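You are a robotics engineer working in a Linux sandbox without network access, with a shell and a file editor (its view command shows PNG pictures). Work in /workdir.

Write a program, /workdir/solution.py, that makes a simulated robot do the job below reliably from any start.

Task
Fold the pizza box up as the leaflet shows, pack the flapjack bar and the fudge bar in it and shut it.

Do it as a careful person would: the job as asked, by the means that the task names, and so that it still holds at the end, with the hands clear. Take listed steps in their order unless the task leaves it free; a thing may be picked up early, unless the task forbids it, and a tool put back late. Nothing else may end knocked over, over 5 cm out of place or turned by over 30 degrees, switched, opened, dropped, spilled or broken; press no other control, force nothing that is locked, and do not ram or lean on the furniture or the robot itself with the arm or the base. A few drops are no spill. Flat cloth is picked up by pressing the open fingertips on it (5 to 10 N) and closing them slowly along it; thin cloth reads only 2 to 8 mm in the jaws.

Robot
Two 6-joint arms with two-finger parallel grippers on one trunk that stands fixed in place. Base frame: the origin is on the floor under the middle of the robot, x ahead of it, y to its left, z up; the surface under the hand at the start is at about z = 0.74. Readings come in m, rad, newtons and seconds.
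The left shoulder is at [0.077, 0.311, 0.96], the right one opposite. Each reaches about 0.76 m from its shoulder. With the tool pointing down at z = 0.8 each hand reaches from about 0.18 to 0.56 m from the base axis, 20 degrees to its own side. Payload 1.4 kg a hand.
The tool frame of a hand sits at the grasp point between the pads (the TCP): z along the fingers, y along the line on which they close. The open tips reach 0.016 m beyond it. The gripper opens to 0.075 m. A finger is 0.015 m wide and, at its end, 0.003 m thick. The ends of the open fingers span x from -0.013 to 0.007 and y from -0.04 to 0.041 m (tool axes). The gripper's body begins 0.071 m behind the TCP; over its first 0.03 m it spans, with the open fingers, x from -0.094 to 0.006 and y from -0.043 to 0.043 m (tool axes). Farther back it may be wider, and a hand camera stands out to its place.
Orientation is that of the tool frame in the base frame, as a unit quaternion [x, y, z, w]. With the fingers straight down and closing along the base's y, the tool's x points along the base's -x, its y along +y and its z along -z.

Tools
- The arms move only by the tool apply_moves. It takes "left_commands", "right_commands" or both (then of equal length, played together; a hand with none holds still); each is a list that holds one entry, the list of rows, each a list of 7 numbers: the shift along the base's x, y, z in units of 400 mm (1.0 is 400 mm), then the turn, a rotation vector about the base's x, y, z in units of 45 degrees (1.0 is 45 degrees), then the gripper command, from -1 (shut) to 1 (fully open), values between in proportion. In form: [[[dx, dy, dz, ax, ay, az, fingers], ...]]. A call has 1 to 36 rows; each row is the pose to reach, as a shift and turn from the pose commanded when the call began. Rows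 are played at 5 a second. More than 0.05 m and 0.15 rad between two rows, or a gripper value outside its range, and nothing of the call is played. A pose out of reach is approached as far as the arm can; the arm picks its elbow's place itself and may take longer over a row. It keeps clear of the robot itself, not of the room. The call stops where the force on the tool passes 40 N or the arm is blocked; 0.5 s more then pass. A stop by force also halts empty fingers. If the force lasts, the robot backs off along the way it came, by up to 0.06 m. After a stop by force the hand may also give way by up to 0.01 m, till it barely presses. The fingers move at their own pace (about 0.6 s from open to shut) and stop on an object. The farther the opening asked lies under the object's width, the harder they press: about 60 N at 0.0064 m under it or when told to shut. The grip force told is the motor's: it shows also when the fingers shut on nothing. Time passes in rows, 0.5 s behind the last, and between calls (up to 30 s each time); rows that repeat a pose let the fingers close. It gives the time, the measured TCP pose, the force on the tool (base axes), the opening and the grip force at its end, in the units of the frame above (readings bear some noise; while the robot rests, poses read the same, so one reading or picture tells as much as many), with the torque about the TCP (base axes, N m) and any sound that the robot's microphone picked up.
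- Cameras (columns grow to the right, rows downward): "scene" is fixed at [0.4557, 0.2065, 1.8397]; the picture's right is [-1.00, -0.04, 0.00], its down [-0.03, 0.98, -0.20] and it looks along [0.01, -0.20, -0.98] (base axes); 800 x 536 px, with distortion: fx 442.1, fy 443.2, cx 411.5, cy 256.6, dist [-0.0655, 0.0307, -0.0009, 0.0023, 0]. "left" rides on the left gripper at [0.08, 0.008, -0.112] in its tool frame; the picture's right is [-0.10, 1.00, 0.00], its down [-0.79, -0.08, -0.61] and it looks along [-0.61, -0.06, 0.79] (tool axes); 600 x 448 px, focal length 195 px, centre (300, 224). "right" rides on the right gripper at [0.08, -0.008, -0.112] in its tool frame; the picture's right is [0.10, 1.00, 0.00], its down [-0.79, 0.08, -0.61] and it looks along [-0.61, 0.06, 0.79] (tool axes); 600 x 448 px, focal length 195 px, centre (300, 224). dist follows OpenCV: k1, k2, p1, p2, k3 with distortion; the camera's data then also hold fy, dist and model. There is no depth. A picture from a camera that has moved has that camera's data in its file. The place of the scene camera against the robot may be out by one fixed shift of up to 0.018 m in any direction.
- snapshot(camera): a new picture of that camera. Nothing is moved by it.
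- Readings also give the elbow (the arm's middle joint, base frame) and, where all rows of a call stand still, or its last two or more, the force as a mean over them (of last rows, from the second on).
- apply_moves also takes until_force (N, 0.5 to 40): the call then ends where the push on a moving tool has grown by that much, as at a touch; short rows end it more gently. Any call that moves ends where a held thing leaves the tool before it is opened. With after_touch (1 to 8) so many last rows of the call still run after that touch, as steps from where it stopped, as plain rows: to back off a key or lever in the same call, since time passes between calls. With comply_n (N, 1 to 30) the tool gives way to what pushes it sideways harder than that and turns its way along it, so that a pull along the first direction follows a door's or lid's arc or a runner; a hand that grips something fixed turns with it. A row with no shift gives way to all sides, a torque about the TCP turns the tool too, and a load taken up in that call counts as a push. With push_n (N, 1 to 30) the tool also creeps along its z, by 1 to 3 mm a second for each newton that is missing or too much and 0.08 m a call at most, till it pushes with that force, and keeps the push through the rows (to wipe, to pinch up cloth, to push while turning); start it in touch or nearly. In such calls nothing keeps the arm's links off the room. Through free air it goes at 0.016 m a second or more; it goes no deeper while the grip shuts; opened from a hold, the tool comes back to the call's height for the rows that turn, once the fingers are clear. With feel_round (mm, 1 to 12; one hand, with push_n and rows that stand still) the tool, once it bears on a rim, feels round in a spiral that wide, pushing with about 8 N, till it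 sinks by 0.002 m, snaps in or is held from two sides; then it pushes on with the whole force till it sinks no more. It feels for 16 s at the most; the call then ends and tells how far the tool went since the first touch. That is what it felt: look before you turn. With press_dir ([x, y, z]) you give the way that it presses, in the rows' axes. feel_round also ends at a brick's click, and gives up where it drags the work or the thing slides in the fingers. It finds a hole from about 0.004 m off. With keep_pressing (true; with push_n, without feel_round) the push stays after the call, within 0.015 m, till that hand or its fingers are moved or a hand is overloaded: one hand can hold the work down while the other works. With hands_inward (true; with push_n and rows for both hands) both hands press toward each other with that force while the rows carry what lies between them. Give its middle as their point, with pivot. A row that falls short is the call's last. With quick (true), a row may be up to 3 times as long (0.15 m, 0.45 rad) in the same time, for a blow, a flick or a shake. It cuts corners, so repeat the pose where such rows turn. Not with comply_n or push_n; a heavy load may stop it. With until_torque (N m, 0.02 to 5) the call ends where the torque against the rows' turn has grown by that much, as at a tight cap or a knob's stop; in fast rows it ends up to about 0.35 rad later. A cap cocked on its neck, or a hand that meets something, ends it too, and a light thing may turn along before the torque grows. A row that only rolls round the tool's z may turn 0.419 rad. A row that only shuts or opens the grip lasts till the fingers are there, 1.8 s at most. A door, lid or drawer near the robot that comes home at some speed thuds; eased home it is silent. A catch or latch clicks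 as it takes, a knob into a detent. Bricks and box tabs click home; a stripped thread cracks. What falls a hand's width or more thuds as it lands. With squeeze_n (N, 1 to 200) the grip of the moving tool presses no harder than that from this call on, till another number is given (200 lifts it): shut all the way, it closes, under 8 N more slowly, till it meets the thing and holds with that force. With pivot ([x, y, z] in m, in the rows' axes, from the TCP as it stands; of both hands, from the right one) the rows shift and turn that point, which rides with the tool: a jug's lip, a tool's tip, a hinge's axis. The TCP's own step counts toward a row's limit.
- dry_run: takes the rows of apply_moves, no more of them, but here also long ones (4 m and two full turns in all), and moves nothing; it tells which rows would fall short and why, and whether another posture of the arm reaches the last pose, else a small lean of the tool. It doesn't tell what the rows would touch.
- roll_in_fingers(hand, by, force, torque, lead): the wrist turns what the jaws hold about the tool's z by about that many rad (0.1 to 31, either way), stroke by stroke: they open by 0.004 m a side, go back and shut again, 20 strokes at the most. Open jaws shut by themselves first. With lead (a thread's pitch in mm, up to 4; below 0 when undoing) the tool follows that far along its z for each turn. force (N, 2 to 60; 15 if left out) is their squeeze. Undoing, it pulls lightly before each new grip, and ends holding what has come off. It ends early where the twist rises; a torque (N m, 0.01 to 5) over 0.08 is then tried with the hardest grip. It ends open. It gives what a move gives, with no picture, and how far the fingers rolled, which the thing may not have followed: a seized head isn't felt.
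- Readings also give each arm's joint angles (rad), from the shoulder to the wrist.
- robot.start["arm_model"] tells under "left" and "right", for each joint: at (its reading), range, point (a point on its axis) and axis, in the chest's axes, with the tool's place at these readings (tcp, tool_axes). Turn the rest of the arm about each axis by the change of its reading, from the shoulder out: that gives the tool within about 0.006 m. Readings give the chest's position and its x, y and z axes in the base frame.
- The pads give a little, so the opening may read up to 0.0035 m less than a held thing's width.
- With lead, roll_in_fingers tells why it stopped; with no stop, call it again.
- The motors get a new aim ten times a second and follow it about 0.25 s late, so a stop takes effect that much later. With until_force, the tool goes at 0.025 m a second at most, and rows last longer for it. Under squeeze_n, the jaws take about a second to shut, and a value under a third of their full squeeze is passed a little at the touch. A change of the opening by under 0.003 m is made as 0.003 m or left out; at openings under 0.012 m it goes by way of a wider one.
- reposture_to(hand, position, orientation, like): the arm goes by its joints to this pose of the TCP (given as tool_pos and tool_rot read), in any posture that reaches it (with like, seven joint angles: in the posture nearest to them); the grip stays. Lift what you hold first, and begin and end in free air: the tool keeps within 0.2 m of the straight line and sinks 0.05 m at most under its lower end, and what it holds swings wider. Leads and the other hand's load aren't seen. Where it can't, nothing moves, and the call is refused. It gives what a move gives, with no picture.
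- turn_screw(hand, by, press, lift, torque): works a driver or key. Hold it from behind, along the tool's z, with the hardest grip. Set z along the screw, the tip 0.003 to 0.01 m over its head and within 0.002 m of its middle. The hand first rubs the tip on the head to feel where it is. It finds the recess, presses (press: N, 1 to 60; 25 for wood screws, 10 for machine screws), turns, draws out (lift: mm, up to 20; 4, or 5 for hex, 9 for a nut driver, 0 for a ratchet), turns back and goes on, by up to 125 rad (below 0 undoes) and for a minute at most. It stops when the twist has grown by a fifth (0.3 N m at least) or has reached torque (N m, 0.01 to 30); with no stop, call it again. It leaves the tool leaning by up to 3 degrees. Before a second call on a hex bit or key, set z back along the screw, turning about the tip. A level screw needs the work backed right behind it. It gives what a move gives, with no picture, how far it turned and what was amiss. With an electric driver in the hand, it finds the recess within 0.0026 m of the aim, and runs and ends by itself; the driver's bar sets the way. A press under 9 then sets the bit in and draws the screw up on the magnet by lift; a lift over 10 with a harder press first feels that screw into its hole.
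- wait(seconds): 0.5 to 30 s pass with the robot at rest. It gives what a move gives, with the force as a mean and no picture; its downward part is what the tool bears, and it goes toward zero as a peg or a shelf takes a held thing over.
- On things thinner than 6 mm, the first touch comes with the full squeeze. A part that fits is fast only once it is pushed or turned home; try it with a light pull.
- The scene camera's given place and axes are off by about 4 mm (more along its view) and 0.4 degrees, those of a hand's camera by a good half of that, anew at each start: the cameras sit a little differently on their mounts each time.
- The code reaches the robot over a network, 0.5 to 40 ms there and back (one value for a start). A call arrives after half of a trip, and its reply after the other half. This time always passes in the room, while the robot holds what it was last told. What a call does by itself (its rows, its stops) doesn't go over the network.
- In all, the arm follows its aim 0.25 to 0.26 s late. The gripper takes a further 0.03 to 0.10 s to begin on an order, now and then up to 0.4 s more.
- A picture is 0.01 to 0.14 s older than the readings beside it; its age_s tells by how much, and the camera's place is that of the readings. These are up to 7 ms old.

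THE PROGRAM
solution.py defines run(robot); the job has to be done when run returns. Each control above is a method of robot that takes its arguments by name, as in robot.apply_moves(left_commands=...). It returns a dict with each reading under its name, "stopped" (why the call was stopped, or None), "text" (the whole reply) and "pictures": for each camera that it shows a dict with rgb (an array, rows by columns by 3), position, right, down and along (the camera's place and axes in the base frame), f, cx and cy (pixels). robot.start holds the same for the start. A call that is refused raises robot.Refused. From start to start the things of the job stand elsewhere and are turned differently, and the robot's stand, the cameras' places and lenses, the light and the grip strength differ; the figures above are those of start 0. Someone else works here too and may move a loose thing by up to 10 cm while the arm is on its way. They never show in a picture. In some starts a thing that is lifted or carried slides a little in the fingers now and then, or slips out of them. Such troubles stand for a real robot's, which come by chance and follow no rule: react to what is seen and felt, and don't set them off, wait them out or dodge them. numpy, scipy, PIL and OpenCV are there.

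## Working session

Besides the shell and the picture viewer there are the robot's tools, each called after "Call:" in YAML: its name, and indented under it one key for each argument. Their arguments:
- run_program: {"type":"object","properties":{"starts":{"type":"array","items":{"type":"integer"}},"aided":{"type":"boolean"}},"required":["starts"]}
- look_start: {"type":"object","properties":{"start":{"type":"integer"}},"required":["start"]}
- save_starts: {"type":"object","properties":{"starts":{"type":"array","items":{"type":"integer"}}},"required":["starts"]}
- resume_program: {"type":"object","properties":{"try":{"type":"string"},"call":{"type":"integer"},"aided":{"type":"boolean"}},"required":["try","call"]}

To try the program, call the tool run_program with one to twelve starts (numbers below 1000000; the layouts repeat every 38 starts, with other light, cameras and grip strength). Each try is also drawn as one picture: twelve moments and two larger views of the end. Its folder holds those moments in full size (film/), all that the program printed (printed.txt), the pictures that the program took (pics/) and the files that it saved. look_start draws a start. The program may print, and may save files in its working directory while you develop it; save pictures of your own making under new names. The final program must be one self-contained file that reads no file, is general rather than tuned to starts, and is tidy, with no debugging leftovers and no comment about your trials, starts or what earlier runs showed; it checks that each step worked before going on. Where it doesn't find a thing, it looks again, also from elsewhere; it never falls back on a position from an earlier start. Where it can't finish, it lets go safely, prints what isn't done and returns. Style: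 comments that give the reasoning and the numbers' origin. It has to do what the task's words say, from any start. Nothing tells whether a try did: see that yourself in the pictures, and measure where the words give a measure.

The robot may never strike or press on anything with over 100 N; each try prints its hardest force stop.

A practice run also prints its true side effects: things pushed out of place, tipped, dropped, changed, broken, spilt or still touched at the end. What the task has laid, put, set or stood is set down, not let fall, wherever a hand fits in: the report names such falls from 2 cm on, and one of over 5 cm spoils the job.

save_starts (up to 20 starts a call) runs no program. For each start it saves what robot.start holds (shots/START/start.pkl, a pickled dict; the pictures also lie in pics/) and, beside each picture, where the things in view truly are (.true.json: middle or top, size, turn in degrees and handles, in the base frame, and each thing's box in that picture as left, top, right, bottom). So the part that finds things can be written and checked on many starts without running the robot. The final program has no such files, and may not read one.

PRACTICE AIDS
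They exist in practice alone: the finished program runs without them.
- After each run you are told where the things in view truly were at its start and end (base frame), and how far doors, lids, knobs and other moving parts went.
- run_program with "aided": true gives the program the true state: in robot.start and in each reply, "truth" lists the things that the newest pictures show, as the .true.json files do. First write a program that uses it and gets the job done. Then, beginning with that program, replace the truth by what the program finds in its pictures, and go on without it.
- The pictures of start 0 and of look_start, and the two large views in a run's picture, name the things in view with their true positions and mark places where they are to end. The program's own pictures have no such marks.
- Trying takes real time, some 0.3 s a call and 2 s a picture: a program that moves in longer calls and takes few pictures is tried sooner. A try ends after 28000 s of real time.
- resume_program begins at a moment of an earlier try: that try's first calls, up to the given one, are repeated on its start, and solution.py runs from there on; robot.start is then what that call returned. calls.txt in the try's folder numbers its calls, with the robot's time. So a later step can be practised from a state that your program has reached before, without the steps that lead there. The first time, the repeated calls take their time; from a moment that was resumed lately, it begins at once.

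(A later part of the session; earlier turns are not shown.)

```bash
cd /workdir; cat dev/notes1.txt | cut -c1-330
```

```text
== module
Fold the pizza box as its leaflet shows, pack the flapjack bar and the fudge bar in it, and shut it.
|
The box is modelled as flat panels on hinges. Every picture is fitted with that model, which gives the box's place and the angle of each crease, and also the errors of the arms and cameras. next_step() reads from this belief what is still to be done, so a fold that has sprung back or a thing that has been moved is dealt with lik
|
Units: mm, N and seconds; degrees for creases and headings, radians for joints. The box's own axes are u toward its front wall, v to the left of that, and z up. Short names: p a point, R a rotation whose columns are axes, P an array of points, q joint angles (in the picture code: pixels).
|
The planners return a worth, which is the least clearance in mm of the poses they need, beyond a margin for errors, less small penalties that favour upright hands and grips in the middle. Above 6 a plan is comfortable; below -15 it is impossible, and the rest of it isn't looked at.
@ X,Y,Z= || ## geometry
@ TABLE= || The height of the surface under the hands, from the robot's description.
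@ TIP= || The outer corner of the fingertips in the tool's axes, 16 mm beyond the TCP, and the full opening.
@ THICK= || ## the blank || All lengths of the card are those of this blank, from crease to crease, with the middle of its floor as origin.
@ PANELS={ || Each panel: its parent, a point of its crease, the direction away from the parent, and its outline when flat. 'top' is the narrow strip between the front wall and the inner wall, 'flap' the tongue of the lid.
@ for_end, || The panels that come in pairs, at +v and -v: side walls, their front ears and back ears, and the lid's wings.
@ ANC= || ## seeing the box || Which creases move which panel.
@ HUE= || The hue of brown card in View's sense. The other colours are told by their distance from it.
@ NB= || The box's share of the belief: place (3), tilt and yaw (3), and the creases.
@ CELL= || Things are looked for in a map of the table with cells of this size, over all that the arms can get near.
@ BAR= || Length, width and height of a bar.
@ SHEET= || The leaflet is an A3 sheet on a stand: its width, how far it leans back, and its height.
@ ARM= || ## the belief || Where each arm's 28 errors and the scene camera's 6 begin in the belief. An arm's are: joint zeros (6), its camera's shift and turn (6), its shoulder's shift and turn (6), sag under weight (4), and a part that changes with every move (6).
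@ LOCAL= || The spread of that changing part: the play of the joints, in mm and rad at the tool.
@ LINKS= || The arm as balls. Each: its link (upper arm, forearm, wrist), its offsets across the link, to its side and along it from the far joint, and its radius.
@ FINGER= || For each ball: which finger it rides on (0 for none), and how far it lies behind the fingertips.
@ CHEST= || The beam that carries both shoulders.
@ CARD_MARGIN= || The estimate is good to some 3 mm at the fingertips, and worse up the arm, where angles count.
@ FRICTION= || ## moving the arms || The angle by which each joint stops short of its aim (a first guess, refined on the way), and its stiffness in N m/rad.
@ MOST_LAG= || How far (rad) the shoulder's aim may lie beyond the joint before the robot takes the arm for blocked.
@ SHORT= || How a reply tells of a row that fell short.
@ CAMERA,GAZES= || The hand's camera in the tool's axes, and the directions in which its view passes over and beside the fingers.
@ WIDE= || The reach in pixels of each round of a fit that may begin far off.
@ KEEP,GIVE= || ## creases || Card springs back: a crease gives 12 degrees without a trace, and keeps about 65 % of what goes beyond. So every wall is folded well past the angle at which it is to stay.
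@ FLAPS= || For each flap: the crease it turns about, its length, and where along the crease the fingers may go.
@ FLAT_LEAN, || At the first lean the outer fingertip is on the table and the inner one on the card (2.6 mm over a 68 mm gap). At the second, the hand's body is about to meet the card.
@ LOW= || Below this angle no finger gets under a flap, and it has to be caught by its edge.
@ RIM= || A patch to press on: range of u, range of v, height. This one is the top of the rolled front wall.
@ EAR_ARM= || The ears are 60 mm long; they are pushed at three quarters of that.
@ OVER= || For each total angle of the front's creases: the inner fingertip's place (out, up), the opening, and the force (out, up).
@ ROLLED= || The angles once the tabs are in their slots, and the ranges of (front, top, inner) in which an unlocked front may be left.
@ PLACES= || The places (x, y, heading) that are considered: the ground that both arms reach.
@ FOR_TRAY, || The tray is best worked on between the arms. The lid reaches 360 mm further, so for the later steps it is the flap, the wings or the hinge that have to lie in good reach.
@ FLOOR= || The patch of the floor on which the holding hand is clear of the ears and the front wall.
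@ BY_FLAP= || By the flap the lid is overdrawn by 3 degrees, as its own crease gives a little. The flap's pose takes: place along it, pitch, pivot, and first and last lean.
@ BY_WING= || The wing's pose takes: distance from the lid's crease, and first and last lean. The lid is let back to where it rests, some 25 degrees up, which leaves room for the fingers behind it and for the bars above it.
@ TUCK_RISE= || With the lid this far above level, the flap's edge swings clear over the front wall.
@ AJAR= || The states in which a lid that didn't stay shut may be found: half open, nearly shut, fallen back, and fallen back with its own crease folded.
@ LID_STATES= || The angles (back, lid, flap) that are told apart at the end; the first is the shut box.
@ BALANCED= || A bar that is taken within this distance of its middle doesn't swing in the light grip.
@ Step= || plan(body, box, draws) gives (worth, ...) and do(body, plan) carries it out. A plan worth less than `good` asks for a better place, and `unease` ranks the places.
== rot
Rotation matrix of a turn about a unit axis.
== cross
The cross product of two single vectors, many times faster than numpy's.
== ramp
A smooth step from 0 at a to 1 at b.
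== shoulder
The foot of the first joint's axis, at the height of the second.
== forward s=sign
== inverse s=sign w=wrist
== sym
An outline from its half at +v.
== frames ang=angles par=parent n=name
The pose (axes, origin) of each panel in the box's frame. A panel's own coordinates are those of the flat blank.
== _samples n=name s=share
Points along all edges of the blank, as rows of panel, u, v and the edge's direction.
== cam_of
A picture's camera place in m, and its axes, made exactly orthogonal.
== pix
The pixels of directions given in the camera's axes, with the lens's distortion.
== hits o=origin D=rays n=name ins=inside
For each panel, the multiple of each ray at which it meets that panel; infinite for a miss.
== bil
The image's values between its pixels.
== View
A picture with its camera's pose, and how surely each pixel shows card, or the grey and black of an arm.
== View.__init__ a=red b=green d=off
@ a=np.log( || Ratios of the channels don't change with shading, so hue and saturation are taken from their logarithms.
== State
The box: the middle of its floor, its axes, and the angle of each crease.
== outline
The points of the card's edges that show in this view: place, pixel, direction and outward normal in the picture, panel, whether the background is not card, and vote.
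@ H=hits( || Leave out what another panel hides.
@ gap= || An edge shows against the table, or against card that is shaded differently: turned by 25 degrees or more, or well behind it.
== _ridges s=share n=end
Points along the scores and slits of the blank, and for each the creases that must be flat for it to show as a dark line.
== creases
Like outline(), for the dark lines of flat creases. They are a pixel wide only from near, and not at a slant.
== profiles
Each image's values across the edges, out to `reach` pixels either side, averaged over a few pixels along them.
== peak r=response
The offset of each response's peak near index k, refined by a parabola, and its height (0 if there is none).
== match_crease sh=shifted C=card L=light r=response
How far each dark line lies from where it was expected, and whether it was found: at least 3.5 % darker than the card on both sides.
== measure A=found
The edge points of the model, each with the offset at which it shows in the picture. Lines are too alike for a wide search.
== match sh=shifted C=card L=light G=grey r=response
How far each edge lies from where it was expected, and whether it was found. The outline is a step from card to other colours, unless an arm makes it; an inner edge is a step in brightness.
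== box_from
The box that the first NB numbers of a belief stand for.
== fit g=slope J=J w=weight ww=robust ax=axes pv=pivots C=cov
Fit the model to a picture by robust Gauss-Newton rounds, each with a smaller reach. y holds the box and the camera's shift and turn about the pivot; y0 and cov are its prior. Returns y and its covariance, and notes in the view how well they fit.
@ w=np.where(sil || An edge is good to 1.5 pixels plus 0.7 mm. Neighbours share their errors, so each counts for less than half, and inner edges, which shadows mimic, for a quarter of that.
== scan w=likely
== colours
The masks of the green table, the wooden floor, the two wrappers, and white paper.
== from_above
The image as a map of the level plane at height z.
== stencil
The outlines, turned by yaw, as a kernel for the map.
== best_place s=scores
The best (score, x, y, yaw) of a map of scores for each yaw.
== find_box
@ far= || Wood of the card's colour may show elsewhere, so distance from the expected place counts a little.
== find_edge s=scores
== find_leaflet
== arm_pose e=errors ax=axes pts=points
The shift and the turn by which a hand with these errors truly lies off the pose that its motors tell.
== Belief
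An extended Kalman filter over the box, the errors of both arms and those of the cameras. The joints sag by degrees and the cameras sit askew, so the box itself serves as the calibration target.
== Belief.__init__
@ arm=np.r_ || The spreads follow the robot's description: 2 to 6 degrees at the wrist, some mm at the shoulder, 18 mm at most for the scene camera. The card lies flat on the table at first.
@ forhinHANDS || Under its weight the arm sags forward, most of all at the wrist; in all, the fingertips stay within some mm of their reading.
== Belief.jac f=function
A function of the belief, and its derivatives by the given columns.
== Belief.update f=function
== Belief.locate
Take the box to be at this place (x, y, heading), give or take sd mm.
== Belief.expect
Take a crease to be at this angle, give or take sd degrees.
== Belief.fix
These creases are locked and won't change again.
== Belief.moved
A move replaces part of the arm's changing error by a new, unknown one.
== Belief.true
The true pose of a hand whose motors tell this one.
== Belief.joints
The motor angles that truly bring the hand to this pose.
== Belief.camera
The true place and axes of the camera that took a picture, under the belief x.
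== Belief.see f=measured
@ unsure= || A crease that is known to no better than 3.5 degrees is beyond the reach of a local fit, and is scanned.
@ ifvw.share<0.72 || If less than about three quarters of the outline were found, the fit may have caught on wrong edges; begin again from other guesses.
@ ifvw.count<14 || Half of the outline, and a dozen points or so, are the least that fix a pose.
== _hand_balls s=side
The gripper as balls (x, y, z, radius, finger) in the tool's axes: the tapering fingers, their carriages, the body, the wrist and the camera on its bracket.
== arm_balls ax=axes pts=points
The centres of all balls of an arm.
== apart
The gap between an arm's balls and an obstacle.
== _edges
The outline of each panel as lines (normal, offset), padded to one length.
== Card.gaps
The distance of each point from each panel.
== Room.on_table
How far points lie beyond the table's near edge.
== Room.spare
@ returnfloat(min( || The leaflet's place is the least certain, and it is easily knocked over; it gets the widest berth.
== Pt
A way point: the point `at` of the tool lies at p, with tool axes R and this opening. `force` is what the tool is to put on things, and `grip` the opening asked for, which squeezes if it is the smaller.
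== Pt.but
The same pose, shifted, or with another opening or force.
== between a=start b=end
The poses that lead straight on to `end`, at most `step` mm, `spin` degrees and 6 N apart.
== rest_pose
A hand drawn in before its shoulder, above all the work and out of the scene camera's way.
== pressing ax=axes pts=points
== stretch
The distance from shoulder to wrist.
== Body
The robot, with all that is known of it, of the room and of the job's progress. Poses are true ones; row() turns them into what the motors must be told.
== Body.__init__
@ s.cmd= || The pose last sent to each hand, and the true pose that it was meant to reach.
@ s.lead= || For each joint: the way it last moved, and its offset and friction as learned so far.
@ s.lost= || The hands whose commanded pose is unknown, that hold the box down, and that carry a bar.
@ s.tries= || How often each step was begun, and how often in a row it was broken off.
@ s.doubts= || Other states that the box may be in, and the states that the step under way may leave it in.
@ s.err= || What the last follow() fell short by, and where the last picture of the box was taken from.
== Body.read
A hand's pose as its motors tell it.
== Body.here
A hand's true pose now.
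== Body.spare
The room that a pose has: the least of its clearance, of the ease of its joints, and of the force that the arm has left.
== Body.clearance
The clearance of an arm as it truly stands, and as the robot's own check sees it.
== Body.row
The pose to send for a way point: corrected for the arm's errors, ahead by the joints' friction, and beyond it by what gives the force.
== Body.play k=k
Move one or both hands through lists of poses; False if the robot stopped on the way. After a stop by force it goes on up to `again` times; with `carry_on` also after a reported slip, which a flap that is let go looks like. `free` says that nothing was touched, so that the error at the end teaches the joints' friction.
@ out=[] || Fill one call: 36 rows at most, each under 0.05 m and 0.15 rad, and less than half a turn in all.
@ short= || A row that falls short ends the call, and the robot's commanded pose is then that much behind ours.
== Body.note
Count the clicks of tabs and the stops by force that the last reply tells of.
== Body.go
Move a hand in straight lines through these poses.
== Body.travel
Move a hand through free air, sending the other one home first if that is in the way and holds nothing.
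== Body.look
A new picture, with the arms and what they carry masked.
== search
== go_to_view
@ defscore( || From 220 mm the whole tray is in the picture, and a pixel is about a mm.
== survey n=name
@ finders= || Each thing, with a score that only a full view of it reaches.
@ b.est.locate((400 || The search is centred on the ground that both arms reach.
@ forninlist(b.room.bars) || Now that the scene camera's own error is known, the bars are placed again.
```

```bash
cd /workdir; cat dev/notes2.txt | cut -c1-330; cat src/j_job.py | cut -c1-330
```

```text
== bent
The crease angles of a flap bent this far. The inner wall turns about two creases, which share the angle.
== arc
A point at this distance and angle in a plane.
== Jaws.__init__
@ s.tip= || The fingers are 10 mm wide at their ends; the corner that is lower does the work.
== Jaws.pin
The inner fingertip on the card, d inside the crease; with `both`, the jaws' middle is what presses.
== pinch_steps L=length A=pin th=angle E=edge psi=bearing
@ stuck= || The pads are too grippy for the edge to slide on them early on, so the hand leans along with it. Later it leans only as far as keeps the inner finger out of the flap's way.
== farthest
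How far inside the crease the pinning fingertip may stand, so that the jaws still span the flap.
== plan_pinch L=length
The best (hand, way round, place along the crease, pitch) for a pinch. The table has to be under both fingertips.
== rest_angle farthest=peak_angle
The angle at which a crease comes to rest after it has been folded this far.
== pinch_pass L=length S=steps th=angle
@ high=L*np.sin(np.radians(now)) || The pinning fingertip has to bear the squeeze by friction; 21 to 24 N does that, and stays clear of the 40 N stop.
@ rows=b.path( || Come down, press, and close on the flap's edge. An opening 20 mm under the flap's width keeps the squeeze on as it rises.
@ iflow: || The opening now tells whether the edge was caught, and exactly where the inner fingertip stands.
@ t=np.r_[0,np.cumsum( || Space the rows so that neither the lean, the opening nor the elbow outruns the others.
@ b.go(h,J.pin(d,lean,OPEN,press*0.5) || Open before easing the press, or the flap would drag the box along as it springs back.
== fold_flap
@ goal,squeeze,hold= || The jaws span only so much: each pass leaves the flap steeper, so that the next can pin further in and fold further. The first needs most force, as it pushes nearly along the card.
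== take_hold
== follow
== settle
Aim again at a pose while the hand is more than 2.5 mm off it.
== plan_scoop L=length
Plans for either hand on each third of the flap, with a hold close by on the panel that carries it.
== scoop L=length
@ ears= || A side wall that is pressed far over bends its ears back against the floor.
@ ifgoal>free: || Beyond 130 degrees the push turns downward. With `force` it is raised step by step until the fingertip is down.
@ b.wait(seconds) || Card creeps, so a fold that is held for some seconds keeps more.
== ear_touch su=end sv=flank
== ear_pose n=normal
The pose for ear_touch(), `gap` off the ear and never nearer than 12 mm to the table.
== plan_ear
The best hand, lean and way of bearing on an ear, and the hold for the other hand.
== fold_ear
@ ifnp.linalg.norm(b.err)>22 || A hand this far behind has jammed on something; pushing on would tear at the wall.
== curled
@ front=np.interp( || The two creases of the narrow top give first, as they lie nearest to the push; the front wall follows.
== plan_press
A pose for pressing the rolled wall's tabs into their slots.
== curled_up
Whether the inner wall has been folded over by an earlier go.
== wedged
Whether the inner wall already hangs between the side walls.
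== plan_roll
The fingers work beside the middle, where the hand that presses the tabs home has room next to them.
== roll_over scoop=lean
@ ifb.err[2]<-7 || The wall hasn't gone down with the fingertip: its edge rests on an ear.
@ try:seat_tabs || Each of the two tabs clicks as it takes. Without both clicks the picture has to show the wall fully turned in.
== close_wall
@ ifb.width(h)<13 || Two walls with the ears between them are about 9 mm thick.
== seat_tabs f=force
@ b.wait(1.5) || A fingertip that has slid off inside the wall is aimed further out next time, else further in.
@ ifb.clicks<clicks || A tab that was squeezed past its slot springs into it when the jaws ease.
== handles
The side walls that stand well enough to be gripped.
== drag
@ shift=follow( || The table's friction is about 0.55 of the press, and the soft arm has to be led by that much.
== slide_blank
Slide the flat blank with the fingertips, whose pads grip the card better than the table does.
== shift_box
== find_place
@ forplaceinplaces || Places that are much alike aren't planned twice, and the way there must be no tighter than the box stands now.
== lay_lid
@ b.go(h,*(lay_pose(st,h,a,*how)forainnp.linspace || If it rose again after an earlier go, it is held down for longer.
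== raised
The angles of the back wall and the lid for this total. The wall stops at the ears; `fold` is what the lid's crease has already.
== plan_lay
== plan_raise
The best grip for raising the lid, and a hold on the floor for the other hand.
== raise_lid
@ b.go(h,shut,shut,shut,shut || 8 N holds the card and still lets it pivot. Jaws that close to under half of its thickness have lost it.
== lid_height
How far the lid's far end is above the table.
== plan_swing
The best pose of this hand for swinging the lid over, that also leaves the other one room to tuck the flap.
== plan_tuck
The best pose for turning the flap in, beside the arm that is on the lid.
== shut_lid K=jaws
@ forain(40,70,110 || The holding hand leaves the rim just before the lid comes down on it.
@ try:tuck_flap || Whatever comes of the tuck, the hand backs off along the lid's arc, so that a lid that springs up isn't caught on it.
== tuck_flap
@ pt=tuck_pose(J,rise,now,gap=7) || The flap is turned well past square, so that its edge lies behind the front wall as the lid sinks.
@ ifb.err@J.out>-8 || Only a finger that has got there has the flap turned in. A lid that then sinks under a light push has its flap inside; one that doesn't has it on the rim.
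@ pt=lid(180,9) || The lid's creases take their set while it is held down: the longer, the more often it has sprung open.
== lid_state
== check_lid
== in_room
The opposite of in_box().
== plan_bar
== note_bar
== seek_bar
@ ifscore>0.42 || A whole bar scores 0.5 or more; print and shadows stay well below.
== carry_bar
@ b.go(h,pick(54) || Close slowly from just outside the bar, so that the first touch is light.
@ withsuppress(Stuck) || The grip is checked after every stretch. Over the box a last picture corrects the aim, and the bar is let go only when it rests on the floor.
@ ifheld()andb.here(h) || Still in the air with the bar: go back the way it came and set it down.
@ vw=b.look(h) || See where the bar really lies.
== bar_reach
The least clearance of a grasp of a bar at this place, at these heights above it.
== clear_bar
== pack_bar
== deed
A step that does its own planning.
== pinching
A step that pinches a flap up until it rests at `least` degrees, folding it to `most` at the farthest.
== scooping
A step that pushes a standing flap round to `goal`.
== sweeping
A step that turns an ear round to `goal`.
== lifting
A step that raises the lid by a part of it.
== tray_step n=name
@ ifnothandles(st) || Until a side wall stands, the blank can hardly be moved: the bars are cleared first, and the wall with more room is begun.
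@ forninstraight:iflacks(b,'crease || A pinch leaves a wall at about 75 degrees. Pressed on to 147 it stays within a few degrees of upright.
@ forninEARS || The rolled wall squares the front ears itself, but the back ears have to be square already, or they bar the back wall.
@ ifa['front']+bend || At 21 degrees the inner wall's edge is high enough for a fingertip to get under it.
@ forninSIDES:ifnotwedged || Turning the ears bends the side walls out again, and the front wall needs them upright.
== lid_step n=name
@ ifb.tries['laythelidback'] || A flap can only be pinched against the table, so the lid is laid back for that once the back wall has been folded.
@ ifnotb.back_folded || The flat lid has nothing to grip it by; the edge of its flap is lifted just enough for that.
@ forninWINGS:iflacks(b,'crease || The wings have to be square to pass inside the side walls.
@ iflacks(b,'pinch','flap' || The flap is left short of square, so that it springs against the front wall and keeps the lid shut.
== next_step n=name
The first thing that is still to be done, or None.
== take_step
@ if-40<plan[0] || A near miss may be the random search's fault, so it is searched again more thoroughly.
== do_job
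Take step after step; returns the one that could not be done, or None. A step that is broken off is followed by a fresh look. The limits only keep a hopeless state from going on for ever.
== stand_back
Let go of everything and take both hands away from the work.
== run
Do the job, and say how it ended.
# ---------------------------------------------------------------- the job
# plan(body, state, draws) gives (worth, ...); do(body, plan) carries it out; a plan worth less than `good` asks for a better place; `unease` ranks the places.
Step=namedtuple('Step','name plan do good unease')
EARS,WINGS=('bear+','bear-','fear+','fear-'),('wing+','wing-')
def deed(name,do,*what): return Step(name,lambda b,st,draws:(0,),lambda b,plan:do(b,*what),0,None)
def pinching(verb,name,least,most,good,unease):
    return Step(verb+name,lambda b,st,draws:plan_pinch(b,st,name,draws),lambda b,plan:fold_flap(b,name,plan,least,most),good,unease)
def scooping(verb,name,unease,goal,force,seconds):
    return Step(verb+name,lambda b,st,draws:plan_scoop(b,st,name,goal,draws),lambda b,plan:scoop(b,name,plan,goal,force,seconds),6,unease)
def sweeping(verb,name,unease,goal,seconds):
    return Step(verb+name,lambda b,st,draws:plan_ear(b,st,name,goal,draws),lambda b,plan:fold_ear(b,name,plan,goal,seconds),5,unease)
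def lifting(name,lift,good,unease): return Step(name,lambda b,st,draws:plan_raise(b,st,lift,draws),lambda b,plan:raise_lid(b,plan,lift),good,unease)
def lacks(b,verb,name,aim,least):
    """Whether a crease is short of its angle. The aim is eased by 2 degrees with each go, down to what will just do."""
    return b.est.box().ang[name]<max(aim-2*b.tries[verb+name],least)
def tray_step(b,st):
    """Pictures 2 to 5 of the leaflet: side walls, ears, front wall, inner wall."""
    a=st.ang
    if not handles(st):
        for n in sorted(b.room.bars,key=lambda n:-b.room.bars[n][1]):
            if n not in b.cleared and b.tries['clear away the '+n]<4: return deed('clear away the '+n,clear_bar,n)
        return pinching('pinch ',max(SIDES,key=lambda n:plan_pinch(b,st,n)[0]+a[n]-3*b.tries['pinch '+n]),66,145,0,FOR_TRAY)
    straight=[n for n in SIDES if max(a['fear'+n[-1]],a['bear'+n[-1]])<30]
    for n in straight:
        if lacks(b,'pinch ',n,66,55): return pinching('pinch ',n,66,145,6,FOR_TRAY)
    for n in straight:
        if lacks(b,'crease ',n,83,76): return scooping('crease ',n,FOR_TRAY,147,24,4)
    for n in EARS:
        if lacks(b,'turn ',n,*((84,74) if n[0]=='b' else (76,70))): return sweeping('turn ',n,FOR_TRAY,*((160,4) if n[0]=='b' else (142,2)))
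    if a['front']+bend(st,'inner')<21: return pinching('lift ','inner',21,70,3,FOR_TRAY)
    for n in SIDES:
        if not wedged(st) and lacks(b,'true ',n,84,79): return scooping('true ',n,FOR_TRAY,102,0,1)
    return Step('roll the front',plan_roll,roll_over,6,FOR_TRAY)
def lid_step(b,st):
    """Pictures 6 and 7 of the leaflet: the back wall, then the lid's wings and its flap."""
    if b.tries['lay the lid back']<(4 if lid_height(st)>16 else b.back_folded): return Step('lay the lid back',plan_lay,lay_lid,3,FOR_BACK)
    for n in EARS[:2]:
        if lacks(b,'true ',n,88,82): return sweeping('true ',n,FOR_TRAY,166,4)
    if not b.back_folded and b.tries['lift the flap']+b.tries['fold the back']<5:
        if lacks(b,'lift the ','flap',16,10): return Step('lift the flap',plan_handle,lambda b,plan:fold_flap(b,'flap',plan,16,50),3,FOR_BACK)
        return lifting('fold the back',BY_FLAP,0,FOR_BACK)
    for n in WINGS:
        if lacks(b,'pinch ',n,66,55): return pinching('pinch ',n,66,145,6,FOR_WINGS)
    for n in WINGS:
        if lacks(b,'crease ',n,89,83): return scooping('crease ',n,FOR_WINGS,158,0,5)
    if lacks(b,'pinch ','flap',48,40): return pinching('pinch ','flap',48,102,6,FOR_LID)
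    return lifting('raise the lid',BY_WING,4,FOR_LID)
def next_step(b):
    """The first thing that is still to be done."""
    st=b.est.box()
    if not b.locked: return tray_step(b,st)
    if not b.tries['raise the lid'] or lid_angle(st)<11: return lid_step(b,st)
    for n in BARS:
        if n not in b.room.bars and n not in b.packed: return deed('find the '+n,seek_bar,n)
        if n not in b.packed: return deed('pack the '+n,pack_bar,n)
    if lid_angle(st)<178 or st.ang['flap']<80: return Step('shut the lid',plan_shut,shut_lid,6,FOR_LID)
    if not b.checked: return deed('check the lid',check_lid)
def find_room(b,step,now):
    """Slide the box to where the step's plan is worth more than `now`. False if there is no such place, or if that has been tried often enough."""
    b.tries['shift for '+step.name]+=1; place=find_place(b,b.est.box(),step,now) if b.tries['shift for '+step.name]<=4 else None
    if place is not None: shift_box(b,place)
    return place is not None
def take_step(b,step):
    """Plan the step and do it. The box is moved first if that gives the hands more room, if it has crept up to the leaflet, or if the step has twice been broken off here."""
    st=b.est.box(); plan=step.plan(b,st,100); shifts=b.tries['shift for '+step.name]
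    if -40<plan[0]<step.good: plan=max(plan,step.plan(b,st,220),key=lambda f:f[0])
    barred=step.unease and (b.setbacks[step.name]>=2 or shifts<2 and to_leaflet(b,st)<5)
    if barred or plan[0]<step.good and shifts<2:
        log(step.name,'only %.0f'%plan[0],'leaflet %.0f'%to_leaflet(b,st)); b.setbacks[step.name]=0
        if find_room(b,step,min(plan[0],step.good)-7 if barred else plan[0]): return
    b.tries[step.name]+=1; told(b,step,plan)
    if plan[0]<-14: raise Stuck('there is no room for it')
    b.setbacks[step.name]+=1; step.do(b,plan); b.setbacks[step.name]=0
def do_job(b):
    survey(b); lost=False; troubles=0
    while troubles<25:
        try:
            if lost: lost=False; refind(b)
            if b.outcomes: take_stock(b)
            step=next_step(b)
            if step is None or b.tries[step.name]>=8: break
            take_step(b,step)
        except(Stuck,b.robot.Refused) as why: log('STUCK',why); troubles+=1; lost=isinstance(why,Lost); come_clear(b)
    return next_step(b)
def stand_back(b):
    come_clear(b)
    for h in HANDS:
        with suppress(Stuck):
            if b.room: b.play({h:b.route(h,rest_pose(h))[1]},squeeze_n=200)
def run(robot):
    b=Body(robot); work(b)
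def work(b):
    try:
        step=do_job(b); news=f'Not done: "{step.name}" and the steps after it.' if step else 'The box is folded, packed and shut.'
    except(Stuck,b.robot.Refused,np.linalg.LinAlgError) as why: news=f'The job is not done: {why}.'
    stand_back(b); print(news)
    if b.tries['raise the lid'] and not b.back_folded: print('Out of order: the back wall went up only after the wings had been folded.')
```

```bash
cd /workdir; diff -u dev/src_096/c_see.py src/c_see.py | grep '^[+-]' | cut -c1-330; for f in c_tour d_est d_room e_move e_watch f_fold g_place h_lid; do echo "=== $f"; diff -u dev/src_096/$f.py src/$f.py | grep '^[+]' | cut -c1-360; done; grep -n "def come_clear" -A16 src/*.py | cut -c1-330; grep -n "def _ridges" -A10 src/c_see.py | cut -c1-250; grep -n "scoop" src/f_fold.py | cut -c1-200
```

```text
--- dev/src_096/c_see.py	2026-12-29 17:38:24.739706921 +0000
+++ src/c_see.py	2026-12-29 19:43:10.991971909 +0000
-ANC=np.zeros((len(NAMES),len(HINGES)))
-for _i,_n in enumerate(NAMES):
-    while PANELS[_n][0]: ANC[_i,HINGES.index(_n)]=1; _n=PANELS[_n][0]
+def hangs_on(name): return [] if name=='base' else [name]+hangs_on(PANELS[name][0])
+ANC=np.array([[hinge in hangs_on(name) for hinge in HINGES] for name in NAMES],float)
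+HUE=25.
+TINTS=np.array([(-0.10,0.24),(0.18,0.37),(0.07,0.11)])
+def cast_votes(rgb):
+    """For each colour cast from -0.25 to 0.25 in both log ratios, how much of the picture then has the table's, the card's or a grey tint."""
+    im=cv2.GaussianBlur(rgb.astype(np.float32),(0,0),1.5)[::2,::2]+4; L=np.log(im[(im.max(-1)>35)&(im.max(-1)<245)])
+    counts=np.histogram2d(L[:,0]-L[:,1],L[:,1]-L[:,2],160,[(-0.8,0.8)]*2)[0]; counts=np.sqrt(cv2.GaussianBlur(counts,(0,0),2.5))
+    return sum(counts[i-25:i+26,j-25:j+26] for i,j in np.round(TINTS*100+80).astype(int))
+def balanced(rgb,votes):
+    """The picture without the cast that has most votes. Burnt-out whites have no cast to begin with."""
+    red,green=(np.array(np.unravel_index(votes.argmax(),votes.shape))-24.5)/100
+    return np.where(rgb.min(-1,keepdims=True)>245,rgb,np.minimum(rgb*np.exp([-red,0,green])+0.5,255)).astype(np.uint8)
-    def __init__(s,pic,hue=25.):
-        s.pic=pic; p,s.R=cam_of(pic); s.p=p*1000
+    def __init__(s,pic,name,tool):
+        s.pic,s.name,s.tool=pic,name,tool; p,s.R=cam_of(pic); s.p=p*1000; s.room=None; s.count=s.miss=s.share=s.score=0
-        s.h,s.sat,s.val=np.degrees(np.arctan2(a,b)),np.hypot(a,b),im.max(-1); s.sethue(hue)
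-        s.lum=np.log(im[...,:2].mean(-1)+6); s.room=None
-    def sethue(s,hue):
-        s.hue=hue; d=s.h-hue
+        s.hue,s.sat,s.val=np.degrees(np.arctan2(a,b)),np.hypot(a,b),im.max(-1)
+        s.lum=np.log(im[...,:2].mean(-1)+6); d=s.hue-HUE
-    return E,q,t,n,idx,sil,worth(q,t,n,tl*10)
-def worth(q,t,n,spacing):
+    return E,q,t,n,idx,sil,votes(q,t,n,tl*10)
+def votes(q,t,n,spacing):
+def profiles(images,q,t,n,reach,along):
+    steps=np.arange(-reach,reach+1.); Q=q[:,None,None]+n[:,None,None]*steps[None,:,None,None]+t[:,None,None]*np.array(along)[None,None,:,None]
+    return [bil(im,Q.reshape(len(q),-1,2)).reshape(Q.shape[:3]).mean(2) for im in images]
+def peak(r,k):
+    i=np.arange(len(r)); a,b,c=r[i,k-1],r[i,k],r[i,k+1]; den=a-2*b+c
+    return k-r.shape[1]//2+np.clip(np.where(den<-1e-6,0.5*(a-c)/np.minimum(den,-1e-6),0),-1,1),np.where((b>=a)&(b>=c),b,0)
-    s=np.arange(-rng-5,rng+6.); Q=q[:,None,None]+n[:,None,None]*s[None,:,None,None]+t[:,None,None]*np.arange(-4,5,2.)[None,None,:,None]
-    Q=Q.reshape(len(q),-1,2); get=lambda im:bil(im,Q).reshape(len(q),len(s),5).mean(2)
-    C,L=get(vw.card),get(vw.lum); sh=lambda A,k:A[:,5+k:A.shape[1]-5+k]
+    C,L=profiles((vw.card,vw.lum),q,t,n,rng+5,(-4,-2,0,2,4))
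+    def sh(A,k): return A[:,5+k:A.shape[1]-5+k]
-    r=(a+b)/2*np.minimum(sh(C,-5),sh(C,5)); ss=s[5:-5]
-    k=np.clip(r.argmax(1),1,len(ss)-2); i=np.arange(len(q)); both=np.minimum(a,b)[i,k]
-    a,b,c=r[i,k-1],r[i,k],r[i,k+1]; den=a-2*b+c
-    d=ss[k]+np.clip(np.where(den<-1e-6,0.5*(a-c)/np.minimum(den,-1e-6),0),-1,1)
-    return d,(b>0.035)&(both>0.02)&(b>=a)&(b>=c)&vw.inside(q+n*d[:,None],6)
+    r=(a+b)/2*np.minimum(sh(C,-5),sh(C,5)); k=np.clip(r.argmax(1),1,2*rng-1); d,strength=peak(r,k)
+    return d,(strength>0.035)&(np.minimum(a,b)[np.arange(len(q)),k]>0.02)&vw.inside(q+n*d[:,None],6)
-    s=np.arange(-rng-3,rng+4.); Q=q[:,None,None]+n[:,None,None]*s[None,:,None,None]+t[:,None,None]*np.array([-1.5,0,1.5])[None,None,:,None]
-    Q=Q.reshape(len(q),-1,2); get=lambda im:bil(im,Q).reshape(len(q),len(s),3).mean(2)
-    C,L,G=get(vw.card),get(vw.lum),get(vw.grey)
-    sh=lambda A,k:A[:,3+k:A.shape[1]-3+k]
+    C,L,G=profiles((vw.card,vw.lum,vw.grey),q,t,n,rng+3,(-1.5,0,1.5))
+    def sh(A,k): return A[:,3+k:A.shape[1]-3+k]
-    r=np.where(sil[:,None],step,inner); ss=s[3:-3]
-    k=np.clip((r*np.exp(-0.25*(ss/rng)**2)).argmax(1),1,len(ss)-2); i=np.arange(len(q))
-    a,b,c=r[i,k-1],r[i,k],r[i,k+1]; den=a-2*b+c
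-    d=ss[k]+np.clip(np.where(den<-1e-6,0.5*(a-c)/np.minimum(den,-1e-6),0),-1,1)
-    good=(b>np.where(sil,0.4,0.35))&vw.inside(q+n*d[:,None],4)&(b>=a)&(b>=c)
-    return d,good
+    r=np.where(sil[:,None],step,inner); near=np.exp(-0.25*np.linspace(-1,1,2*rng+1)**2)
+    d,strength=peak(r,np.clip((r*near).argmax(1),1,2*rng-1))
+    return d,(strength>np.where(sil,0.4,0.35))&vw.inside(q+n*d[:,None],4)
-def box_state(y): return State(y[:3],turn(y[3:6]),dict(zip(HINGES,np.degrees(y[6:NB]))))
-    for k,y[i] in enumerate(angles):
-        E,q,t,n,idx,sil,ppm=outline(box_from(y),vw)
+    for k,angle in enumerate(angles):
+        y[i]=angle; E,q,t,n,idx,sil,ppm=outline(box_from(y),vw)
=== c_tour
+++ src/c_tour.py	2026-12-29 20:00:57.099575531 +0000
+IN_REACH = np.hypot(*np.meshgrid(MAP_X - shoulder('left')[0], abs(MAP_Y) - shoulder('left')[1], indexing='ij')) < 830
+    return (ramp(-abs(wrap(vw.hue - hue)), -half - 6, -half + 6) * ramp(vw.sat, 0.7 * sat, 1.2 * sat) * ramp(vw.val, 35, 60)).astype(np.float32)
+    return {'table': band(vw, HUE - 58, 32, 0.16), 'floor': band(vw, HUE + 34, 15, 0.33) * (1 - ramp(vw.sat, 0.8, 1.0)).astype(np.float32),
+            'flapjack': band(vw, 82, 14, 0.78), 'fudge': band(vw, -130, 22, 0.3),
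+    own, white = (from_above(vw, C[k], TABLE + BAR[2]) * IN_REACH for k in (name, 'white'))
=== d_est
+++ src/d_est.py	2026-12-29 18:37:05.701905505 +0000
+        s.free=np.ones(len(HINGES),bool)
+        vw=View(pic,name,tool); vw.p,vw.R=s.camera(name,pic,tool,s.x); return vw
=== d_room
+++ src/d_room.py	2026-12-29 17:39:07.542174181 +0000
+CHEST=block([0,0,829],0,[162,420,29])
=== e_move
+++ src/e_move.py	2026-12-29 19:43:10.992362970 +0000
+DICE=np.random.default_rng(0)
+def stretch(q): return (UPPER+FORE)*np.cos((q[2]-FORE_BEND)/2)
+    return float(min(150*min((np.minimum(q-Q_LOW,Q_HIGH-q)-[0.05,0.05,0,0.1,0.15,0.1]).min(),2.45-q[2]),2*(502-stretch(q))))
+        s.casts=dict.fromkeys(('scene',*HANDS),0); s.tries=Counter(); s.setbacks=Counter(); s.cleared=set(); s.packed={}; s.locked=s.back_folded=False; s.doubts=s.outcomes=(); s.checked=False; s.err=s.eye=None
+        pic=r['pictures'][name]; s.casts[name]+=cast_votes(pic['rgb'])
+        vw=s.est.view(name,{**pic,'rgb':balanced(pic['rgb'],s.casts[name])},None if name=='scene' else s.read(name)); vw.room=s.room
+    def draw(): return [r[DICE.integers(len(r))] if isinstance(r,list) else DICE.uniform(*r) for r in ranges]
+    def vary(near,size): return [x if isinstance(r,list) else float(np.clip(x+DICE.normal()*size*(r[1]-r[0]),*r)) for x,r in zip(near,ranges)]
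+        i=k%3 if k<draws//2 else int(np.argmax([f[0] for f in found])); x=vary(found[i][1],0.15*(1-k/draws)+0.015); v=score(*x)
=== e_watch
+++ src/e_watch.py	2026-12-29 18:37:05.702365316 +0000
+WIDE=(30,20,12,8,5,4,3)
+    before=b.est.box(); vw=b.look(camera); b.eye=vw.p; prior=b.est; prior.loosen(creases=0.7); found=[]
+            seen=est.see(vw,WIDE,tries=8) if wide else est.see(vw)
+        eyes.append(b.eye); go_to_view(b,h,panel_middle(st,max(unsure,key=b.est.doubt)),eyes=eyes); st=observe(b,h,False)
+            st=b.est.box(); go_to_view(b,h,st.c+st.R[:,0]*(50 if h=='left' else -60),rolls); views.append(b.look(h)); b.est.see(views[-1],WIDE,tries=10); record(b,views[-1],None)
+    views+=[b.look(h) for h in HANDS]
+    if found['blank'][0]<0.15: found['blank']=max(map(finders['blank'][1],views[-2:]))
+    b.est.locate(found['blank'][1:],8)
=== f_fold
+++ src/f_fold.py	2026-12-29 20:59:01.293179496 +0000
+LOW=10
+    b.travel(h,Jaws(b.est.box(),FLAPS[name][0],*how).pin(15,0,OPEN,up=30+40*(name=='inner' or bend(b.est.box(),name)>15))); st=observe(b,h); overloads=b.overloads; nearest=min(to_leaflet(b,st)-5,5)
+        if now>=least or to_leaflet(b,st)<nearest or b.spare(h,Jaws(st,FLAPS[name][0],*how).pin(6,FLAT_LEAN,OPEN,27),Card(st),NAMES)<min(room-8,-2): return
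+    """End all pushing. A hand that is above the work leaves first; else both are lifted off it together, so that neither gets in the other's way, and then drawn apart."""
+    for h in[OTHER[g] for g in b.holding if OTHER[g] not in b.holding]:
+        with suppress(Stuck):
+            if b.here(h).point(TIP)[2]>TABLE+70 and not b.aim[h].f.any(): make_way(b,h)
=== g_place
+++ src/g_place.py	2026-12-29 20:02:07.998392468 +0000
+def to_leaflet(b,st): return elbow_room(b,rim_points(st),place_of(st))[1]+20
+PLACES=np.stack(np.meshgrid(np.arange(320,581,15.),np.arange(-230,101,15.),np.arange(15,126,7.5)),-1).reshape(-1,3)
+FOR_TRAY,FOR_BACK,FOR_WINGS,FOR_LID=unease(0,(415,-70,75),(45,110,40)),unease(-340,(355,-280,78),(45,70,18)),unease(-240,(365,-150,55),(40,70,28)),unease(0,(430,-50,90),(80,120,15))
=== h_lid
+++ src/h_lid.py	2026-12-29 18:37:05.702971647 +0000
+def flap_pose(st,total,goal,name,h,sign,along,pitch,pivot,first,last,w=24,out=0,pull=0):
+    """The jaws astride the raised edge of the lid's flap, 20 mm deep. On the way in, the outer fingertip passes under that edge, close to the table."""
+    lean=first+(last-first)*total/goal; J=Jaws(st,'back',h,sign,along,pitch+pivot*total/goal)
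+    if out: return J.pose(1,arc(226,total)+[np.interp(out,[10,25],[34,50]),np.interp(out,[25,50],[3.5,43])],lean,w*1.2)
+    return J.pose(0,arc(226+pull,total)+arc(25,90+lean),lean,w*1.2,arc(pull/2,total))
+BY_FLAP=Lift(['flap'],flap_pose,93,0,((-40,40),(-45,45),(-35,35),(-45,-20),(-15,20)))
+        return [(pose(0,w=36,out=50),cards[0],()),(pose(0,w=36,out=25),cards[0],(name,'flap')),*((pose(k,w=10),cards[k],(name,'flap')) for k in range(3)),(pose(3,w=30,out=50),cards[3],())]
+        def score(name,sign,*x): return rate(b,h,keys(name,h,sign,*x))-(0.2*x[2]+0.03*x[1] if lift is BY_WING else np.abs(np.subtract(x,[0,0,0,-45,6]))@[0.03,0.08,0.06,0.15,0.1])
+def plan_handle(b,st,draws=100):
+    """A pinch that lifts the flap's edge, at a place where the lid can then be raised by it."""
+    worth,how=plan_pinch(b,st,'flap',draws)
+    return min(worth,plan_raise(b,with_angles(st,{'flap':22}),BY_FLAP,draws)[0]) if worth>-15 else worth,how
+    shift=follow(b,h,[pose(0,w=36,out=25)],step=14); rep(b,h,'down'); shift=follow(b,h,[pose(0,w=32,out=10),pose(0,w=30)],shift*0.8,step=8); rep(b,h,'in'); shut=pose(0,w=0).but(shift*0.5)
+    else: b.back_folded|=lift is BY_FLAP and b.width(h)>1.2; b.wait(5 if lift.rest else 1)
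src/f_fold.py:131:def come_clear(b):
src/f_fold.py-132-    """End all pushing. A hand that is above the work leaves first; else both are lifted off it together, so that neither gets in the other's way, and then drawn apart."""
src/f_fold.py-133-    for h in[OTHER[g] for g in b.holding if OTHER[g] not in b.holding]:
src/f_fold.py-134-        with suppress(Stuck):
src/f_fold.py-135-            if b.here(h).point(TIP)[2]>TABLE+70 and not b.aim[h].f.any(): make_way(b,h)
src/f_fold.py-136-    b.holding={}; eased={}
src/f_fold.py-137-    for h in HANDS: pt=b.here(h); eased[h]=pt.but(w=max(pt.w,20))
src/f_fold.py-138-    lift=max(TABLE+85-min(pt.point(TIP)[2] for pt in eased.values()),0); near=apart(b.balls('left'),b.bulk('right'))<60
src/f_fold.py-139-    raised={h:pt.but(Z*lift) for h,pt in eased.items() if near or lift>10 and pt.point(TIP)[2]<TABLE+75}
src/f_fold.py-140-    parted={h:pt.but(unit((shoulder(h)-pt.tcp)*[1,1,0])*55) for h,pt in raised.items() if near}
src/f_fold.py-141-    for poses in({h:eased[h] for h in raised},raised,parted):
src/f_fold.py-142-        with suppress(Stuck):
src/f_fold.py-143-            if poses: b.play({h:b.path(h,[pt],step=14) for h,pt in poses.items()},squeeze_n=200,again=1,carry_on=True)
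src/f_fold.py-144-def make_way(b,h):
src/f_fold.py-145-    let_go(b,h)
src/f_fold.py-146-    if not b.at_rest(h): b.travel(h,rest_pose(h))
src/f_fold.py-147-def take_hold(b,h,how):
67:def _ridges(step=6.):
68-    out=[]
69-    def add(panel,a,b,flat):
70-        a,b=np.array(a,float),np.array(b,float); L=np.linalg.norm(b-a); k=max(1,int(L/step))
71-        for s in (np.arange(k)+0.5)/k: out.append((NAMES.index(panel),*(a+(b-a)*s),*((b-a)/L),flat))
72-    for s,n in((1,'+'),(-1,'-')):
73-        add('base',(85.6,32*s),(85.6,62*s),('front',))
74-        add('base',(-85,86.6*s),(85,86.6*s),('side'+n,)); add('lid',(-305,82*s),(-155,82*s),('wing'+n,))
75-        add('front',(95,88.3*s),(142,88.3*s),('front','side'+n,'fear'+n)); add('back',(-95,88.3*s),(-142,88.3*s),('back','side'+n,'bear'+n))
76-        add('side'+n,(88.2,92*s),(88.2,134*s),('fear'+n,)); add('side'+n,(-88.2,92*s),(-88.2,134*s),('bear'+n,))
77-    add('base',(-91.6,-82),(-91.6,82),('back',)); add('back',(-144.6,-78),(-144.6,78),('lid',)); add('lid',(-317.6,-73),(-317.6,73),('flap',))
165:def scoop_pose(J,L,angle,start,lean,gap=0,force=(0,0),w=34):
170:def plan_scoop(b,st,name,goal,draws=100):
173:        J=Jaws(st,crease,h,sign,along,pitch); first=scoop_pose(J,L,now,now,lean,gap=9)
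174:        return [(first.but(Z*45),cards[0],()),(first,cards[0],touch),(scoop_pose(J,L,min(goal,100),now,lean),cards[1],touch),(scoop_pose(J,L,goal,now,lean),cards[2],touch)]
182:def scoop(b,name,plan,goal,force=0,seconds=5):
185:    st=b.est.box(); now=st.ang[name]; b.travel(h,scoop_pose(Jaws(st,crease,*how),L,now,now,lean,gap=9).but(Z*45))
187:    def pose(a,**k): return scoop_pose(J,L,a,now,lean,**k)
248:def curl_pose(J,total,scoop,gap=0):
250:    a=curled(total); under=max(total,104+scoop)
254:    return J.pose(-1,tip+[gap,0],np.interp(total,[85,140],[scoop,-15]),np.interp(total,[100,150],[0,62]),force)
268:    def keys(h,sign,along,pitch,scoop):
269:        J=Jaws(st,'front',h,sign,along,pitch); first=roll_start(J,st,scoop); poses=curl_pose(J,110,scoop),cover_pose(J,scoop,60) if curled_up(st) else over_pose(J,158),over_pose(J,205),J.pose(1,(1
272:        def worth(sign,along,pitch,scoop): return rate(b,h,keys(h,sign,along,pitch,scoop))-0.1*abs(pitch+20*sign*np.sign(along))-0.1*(scoop+40)-0.08*(45-abs(along))
277:def upright_pose(J,front,start,scoop,**kw):
279:    return scoop_pose(J,53,front,start,max(scoop,-28),w=70,**kw)
280:def cover_pose(J,scoop,w):
282:    return J.pose(1,(1.3,42),scoop,w,(-2,0))
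283:def roll_start(J,st,scoop):
285:    if curled_up(st): return upright_pose(J,st.ang['front'],st.ang['front'],scoop,gap=16)
286:    if st.ang['front']<30: return curl_pose(J,st.ang['front']+bend(st,'inner'),scoop,gap=18).but(f=(0,0,0))
287:    return curl_pose(J,118,scoop,gap=18).but(f=(0,0,0))
290:    _,(*how,scoop),hold=plan; h=how[0]; take_hold(b,h,hold)
291:    st=b.est.box(); b.travel(h,roll_start(Jaws(st,'front',*how),st,scoop).but(Z*50)); st=observe(b,h)
294:    shift=follow(b,h,[roll_start(J,st,scoop)],step=14)
296:        now=st.ang['front']; shift=follow(b,h,[upright_pose(J,a,now,scoop,force=(0,2)) for a in np.linspace(now,90,7)],shift*0.7,step=5,most=12,squeeze_n=20); rep(b,h,'upright')
297:        shift=follow(b,h,[cover_pose(J,scoop,w) for w in(70,70,60,50,50)],shift*0.7,step=5,most=12); rep(b,h,'cover')
300:            shift=follow(b,h,[curl_pose(J,t,scoop) for t in np.linspace(last,a,6)[1:]],shift*0.7,step=8 if a<100 else 4,most=12,squeeze_n=20); rep(b,h,str(a)); last=a
```

```bash
cd /workdir; python3 dev/tidy.py -v 2>&1 | tail -30; grep -n "hand h\b\| h \b" dev/final.py | grep '"""\|#' | head; grep -n "self.friction\[$" -B3 -A5 dev/final.py; grep -n "s.fric\[h\]" src/e_move.py | cut -c1-400
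```

```text
shadows expect_lid {'n'}
shadows lid_rise {'u'}
shadows lid_state {'n'}
shadows check_lid {'n', 'u', 'v'}
shadows bar_points {'u', 'v'}
shadows plan_bar {'name'}
shadows note_bar {'name'}
shadows seek_bar {'name'}
shadows draw_poses {'n', 'v'}
shadows plan_draw {'name'}
shadows draw_bar {'name'}
shadows sight_bar {'name'}
shadows carry_bar {'name'}
shadows bar_reach {'name'}
shadows grasps {'name'}
shadows plan_move {'name'}
shadows clear_bar {'name'}
shadows fetch_bar {'name'}
shadows pack_bar {'name', 'n'}
shadows deed {'name'}
shadows pinching {'name', 'unease'}
shadows scooping {'name', 'unease'}
shadows sweeping {'name', 'unease'}
shadows lifting {'name', 'unease'}
shadows lacks {'name'}
shadows tray_step {'name'}
shadows lid_step {'name'}
shadows next_step {'name'}
3786 lines 175166 bytes; too long: []
no doc: ['View.__init__', 'State.__init__', 'Belief.__init__', 'Belief.update', 'Belief.put', 'Pt.__init__', 'Body.__init__', 'Body.path', 'Jaws.__init__', 'let_go', 'plan_lay']
2112:    """Have the other hand hold the box for hand h. 18 N on the card gives 10 N of friction, twice what a fold takes."""
1408-                e = np.clip(self.q[hand] - inverse(hand, *self.read(hand)), -0.02, 0.02)
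1409-                e[1:4] *= ramp(self.q[hand][2], 0.6, 1.0)
1410-                self.bias[hand] += 0.25 * e
1411:                self.friction[
1412-                    hand] = np.clip(self.friction[hand] + 0.2 * e * self.lead[hand], 0.4 * FRICTION, 2 * FRICTION)
1413-        return True
1414-
1415-    def halt(self, hand):
1416-        """Take the pose where the hand has stopped as its aim."""
66:        p,R,_,_=forward(h,np.clip(q+lag+s.fric[h]*s.lead[h]+s.bias[h],Q_LOW+0.02,Q_HIGH-0.02))
105:                s.bias[h]+=0.25*e; s.fric[h]=np.clip(s.fric[h]+0.2*e*s.lead[h],0.4*FRICTION,2*FRICTION)
```

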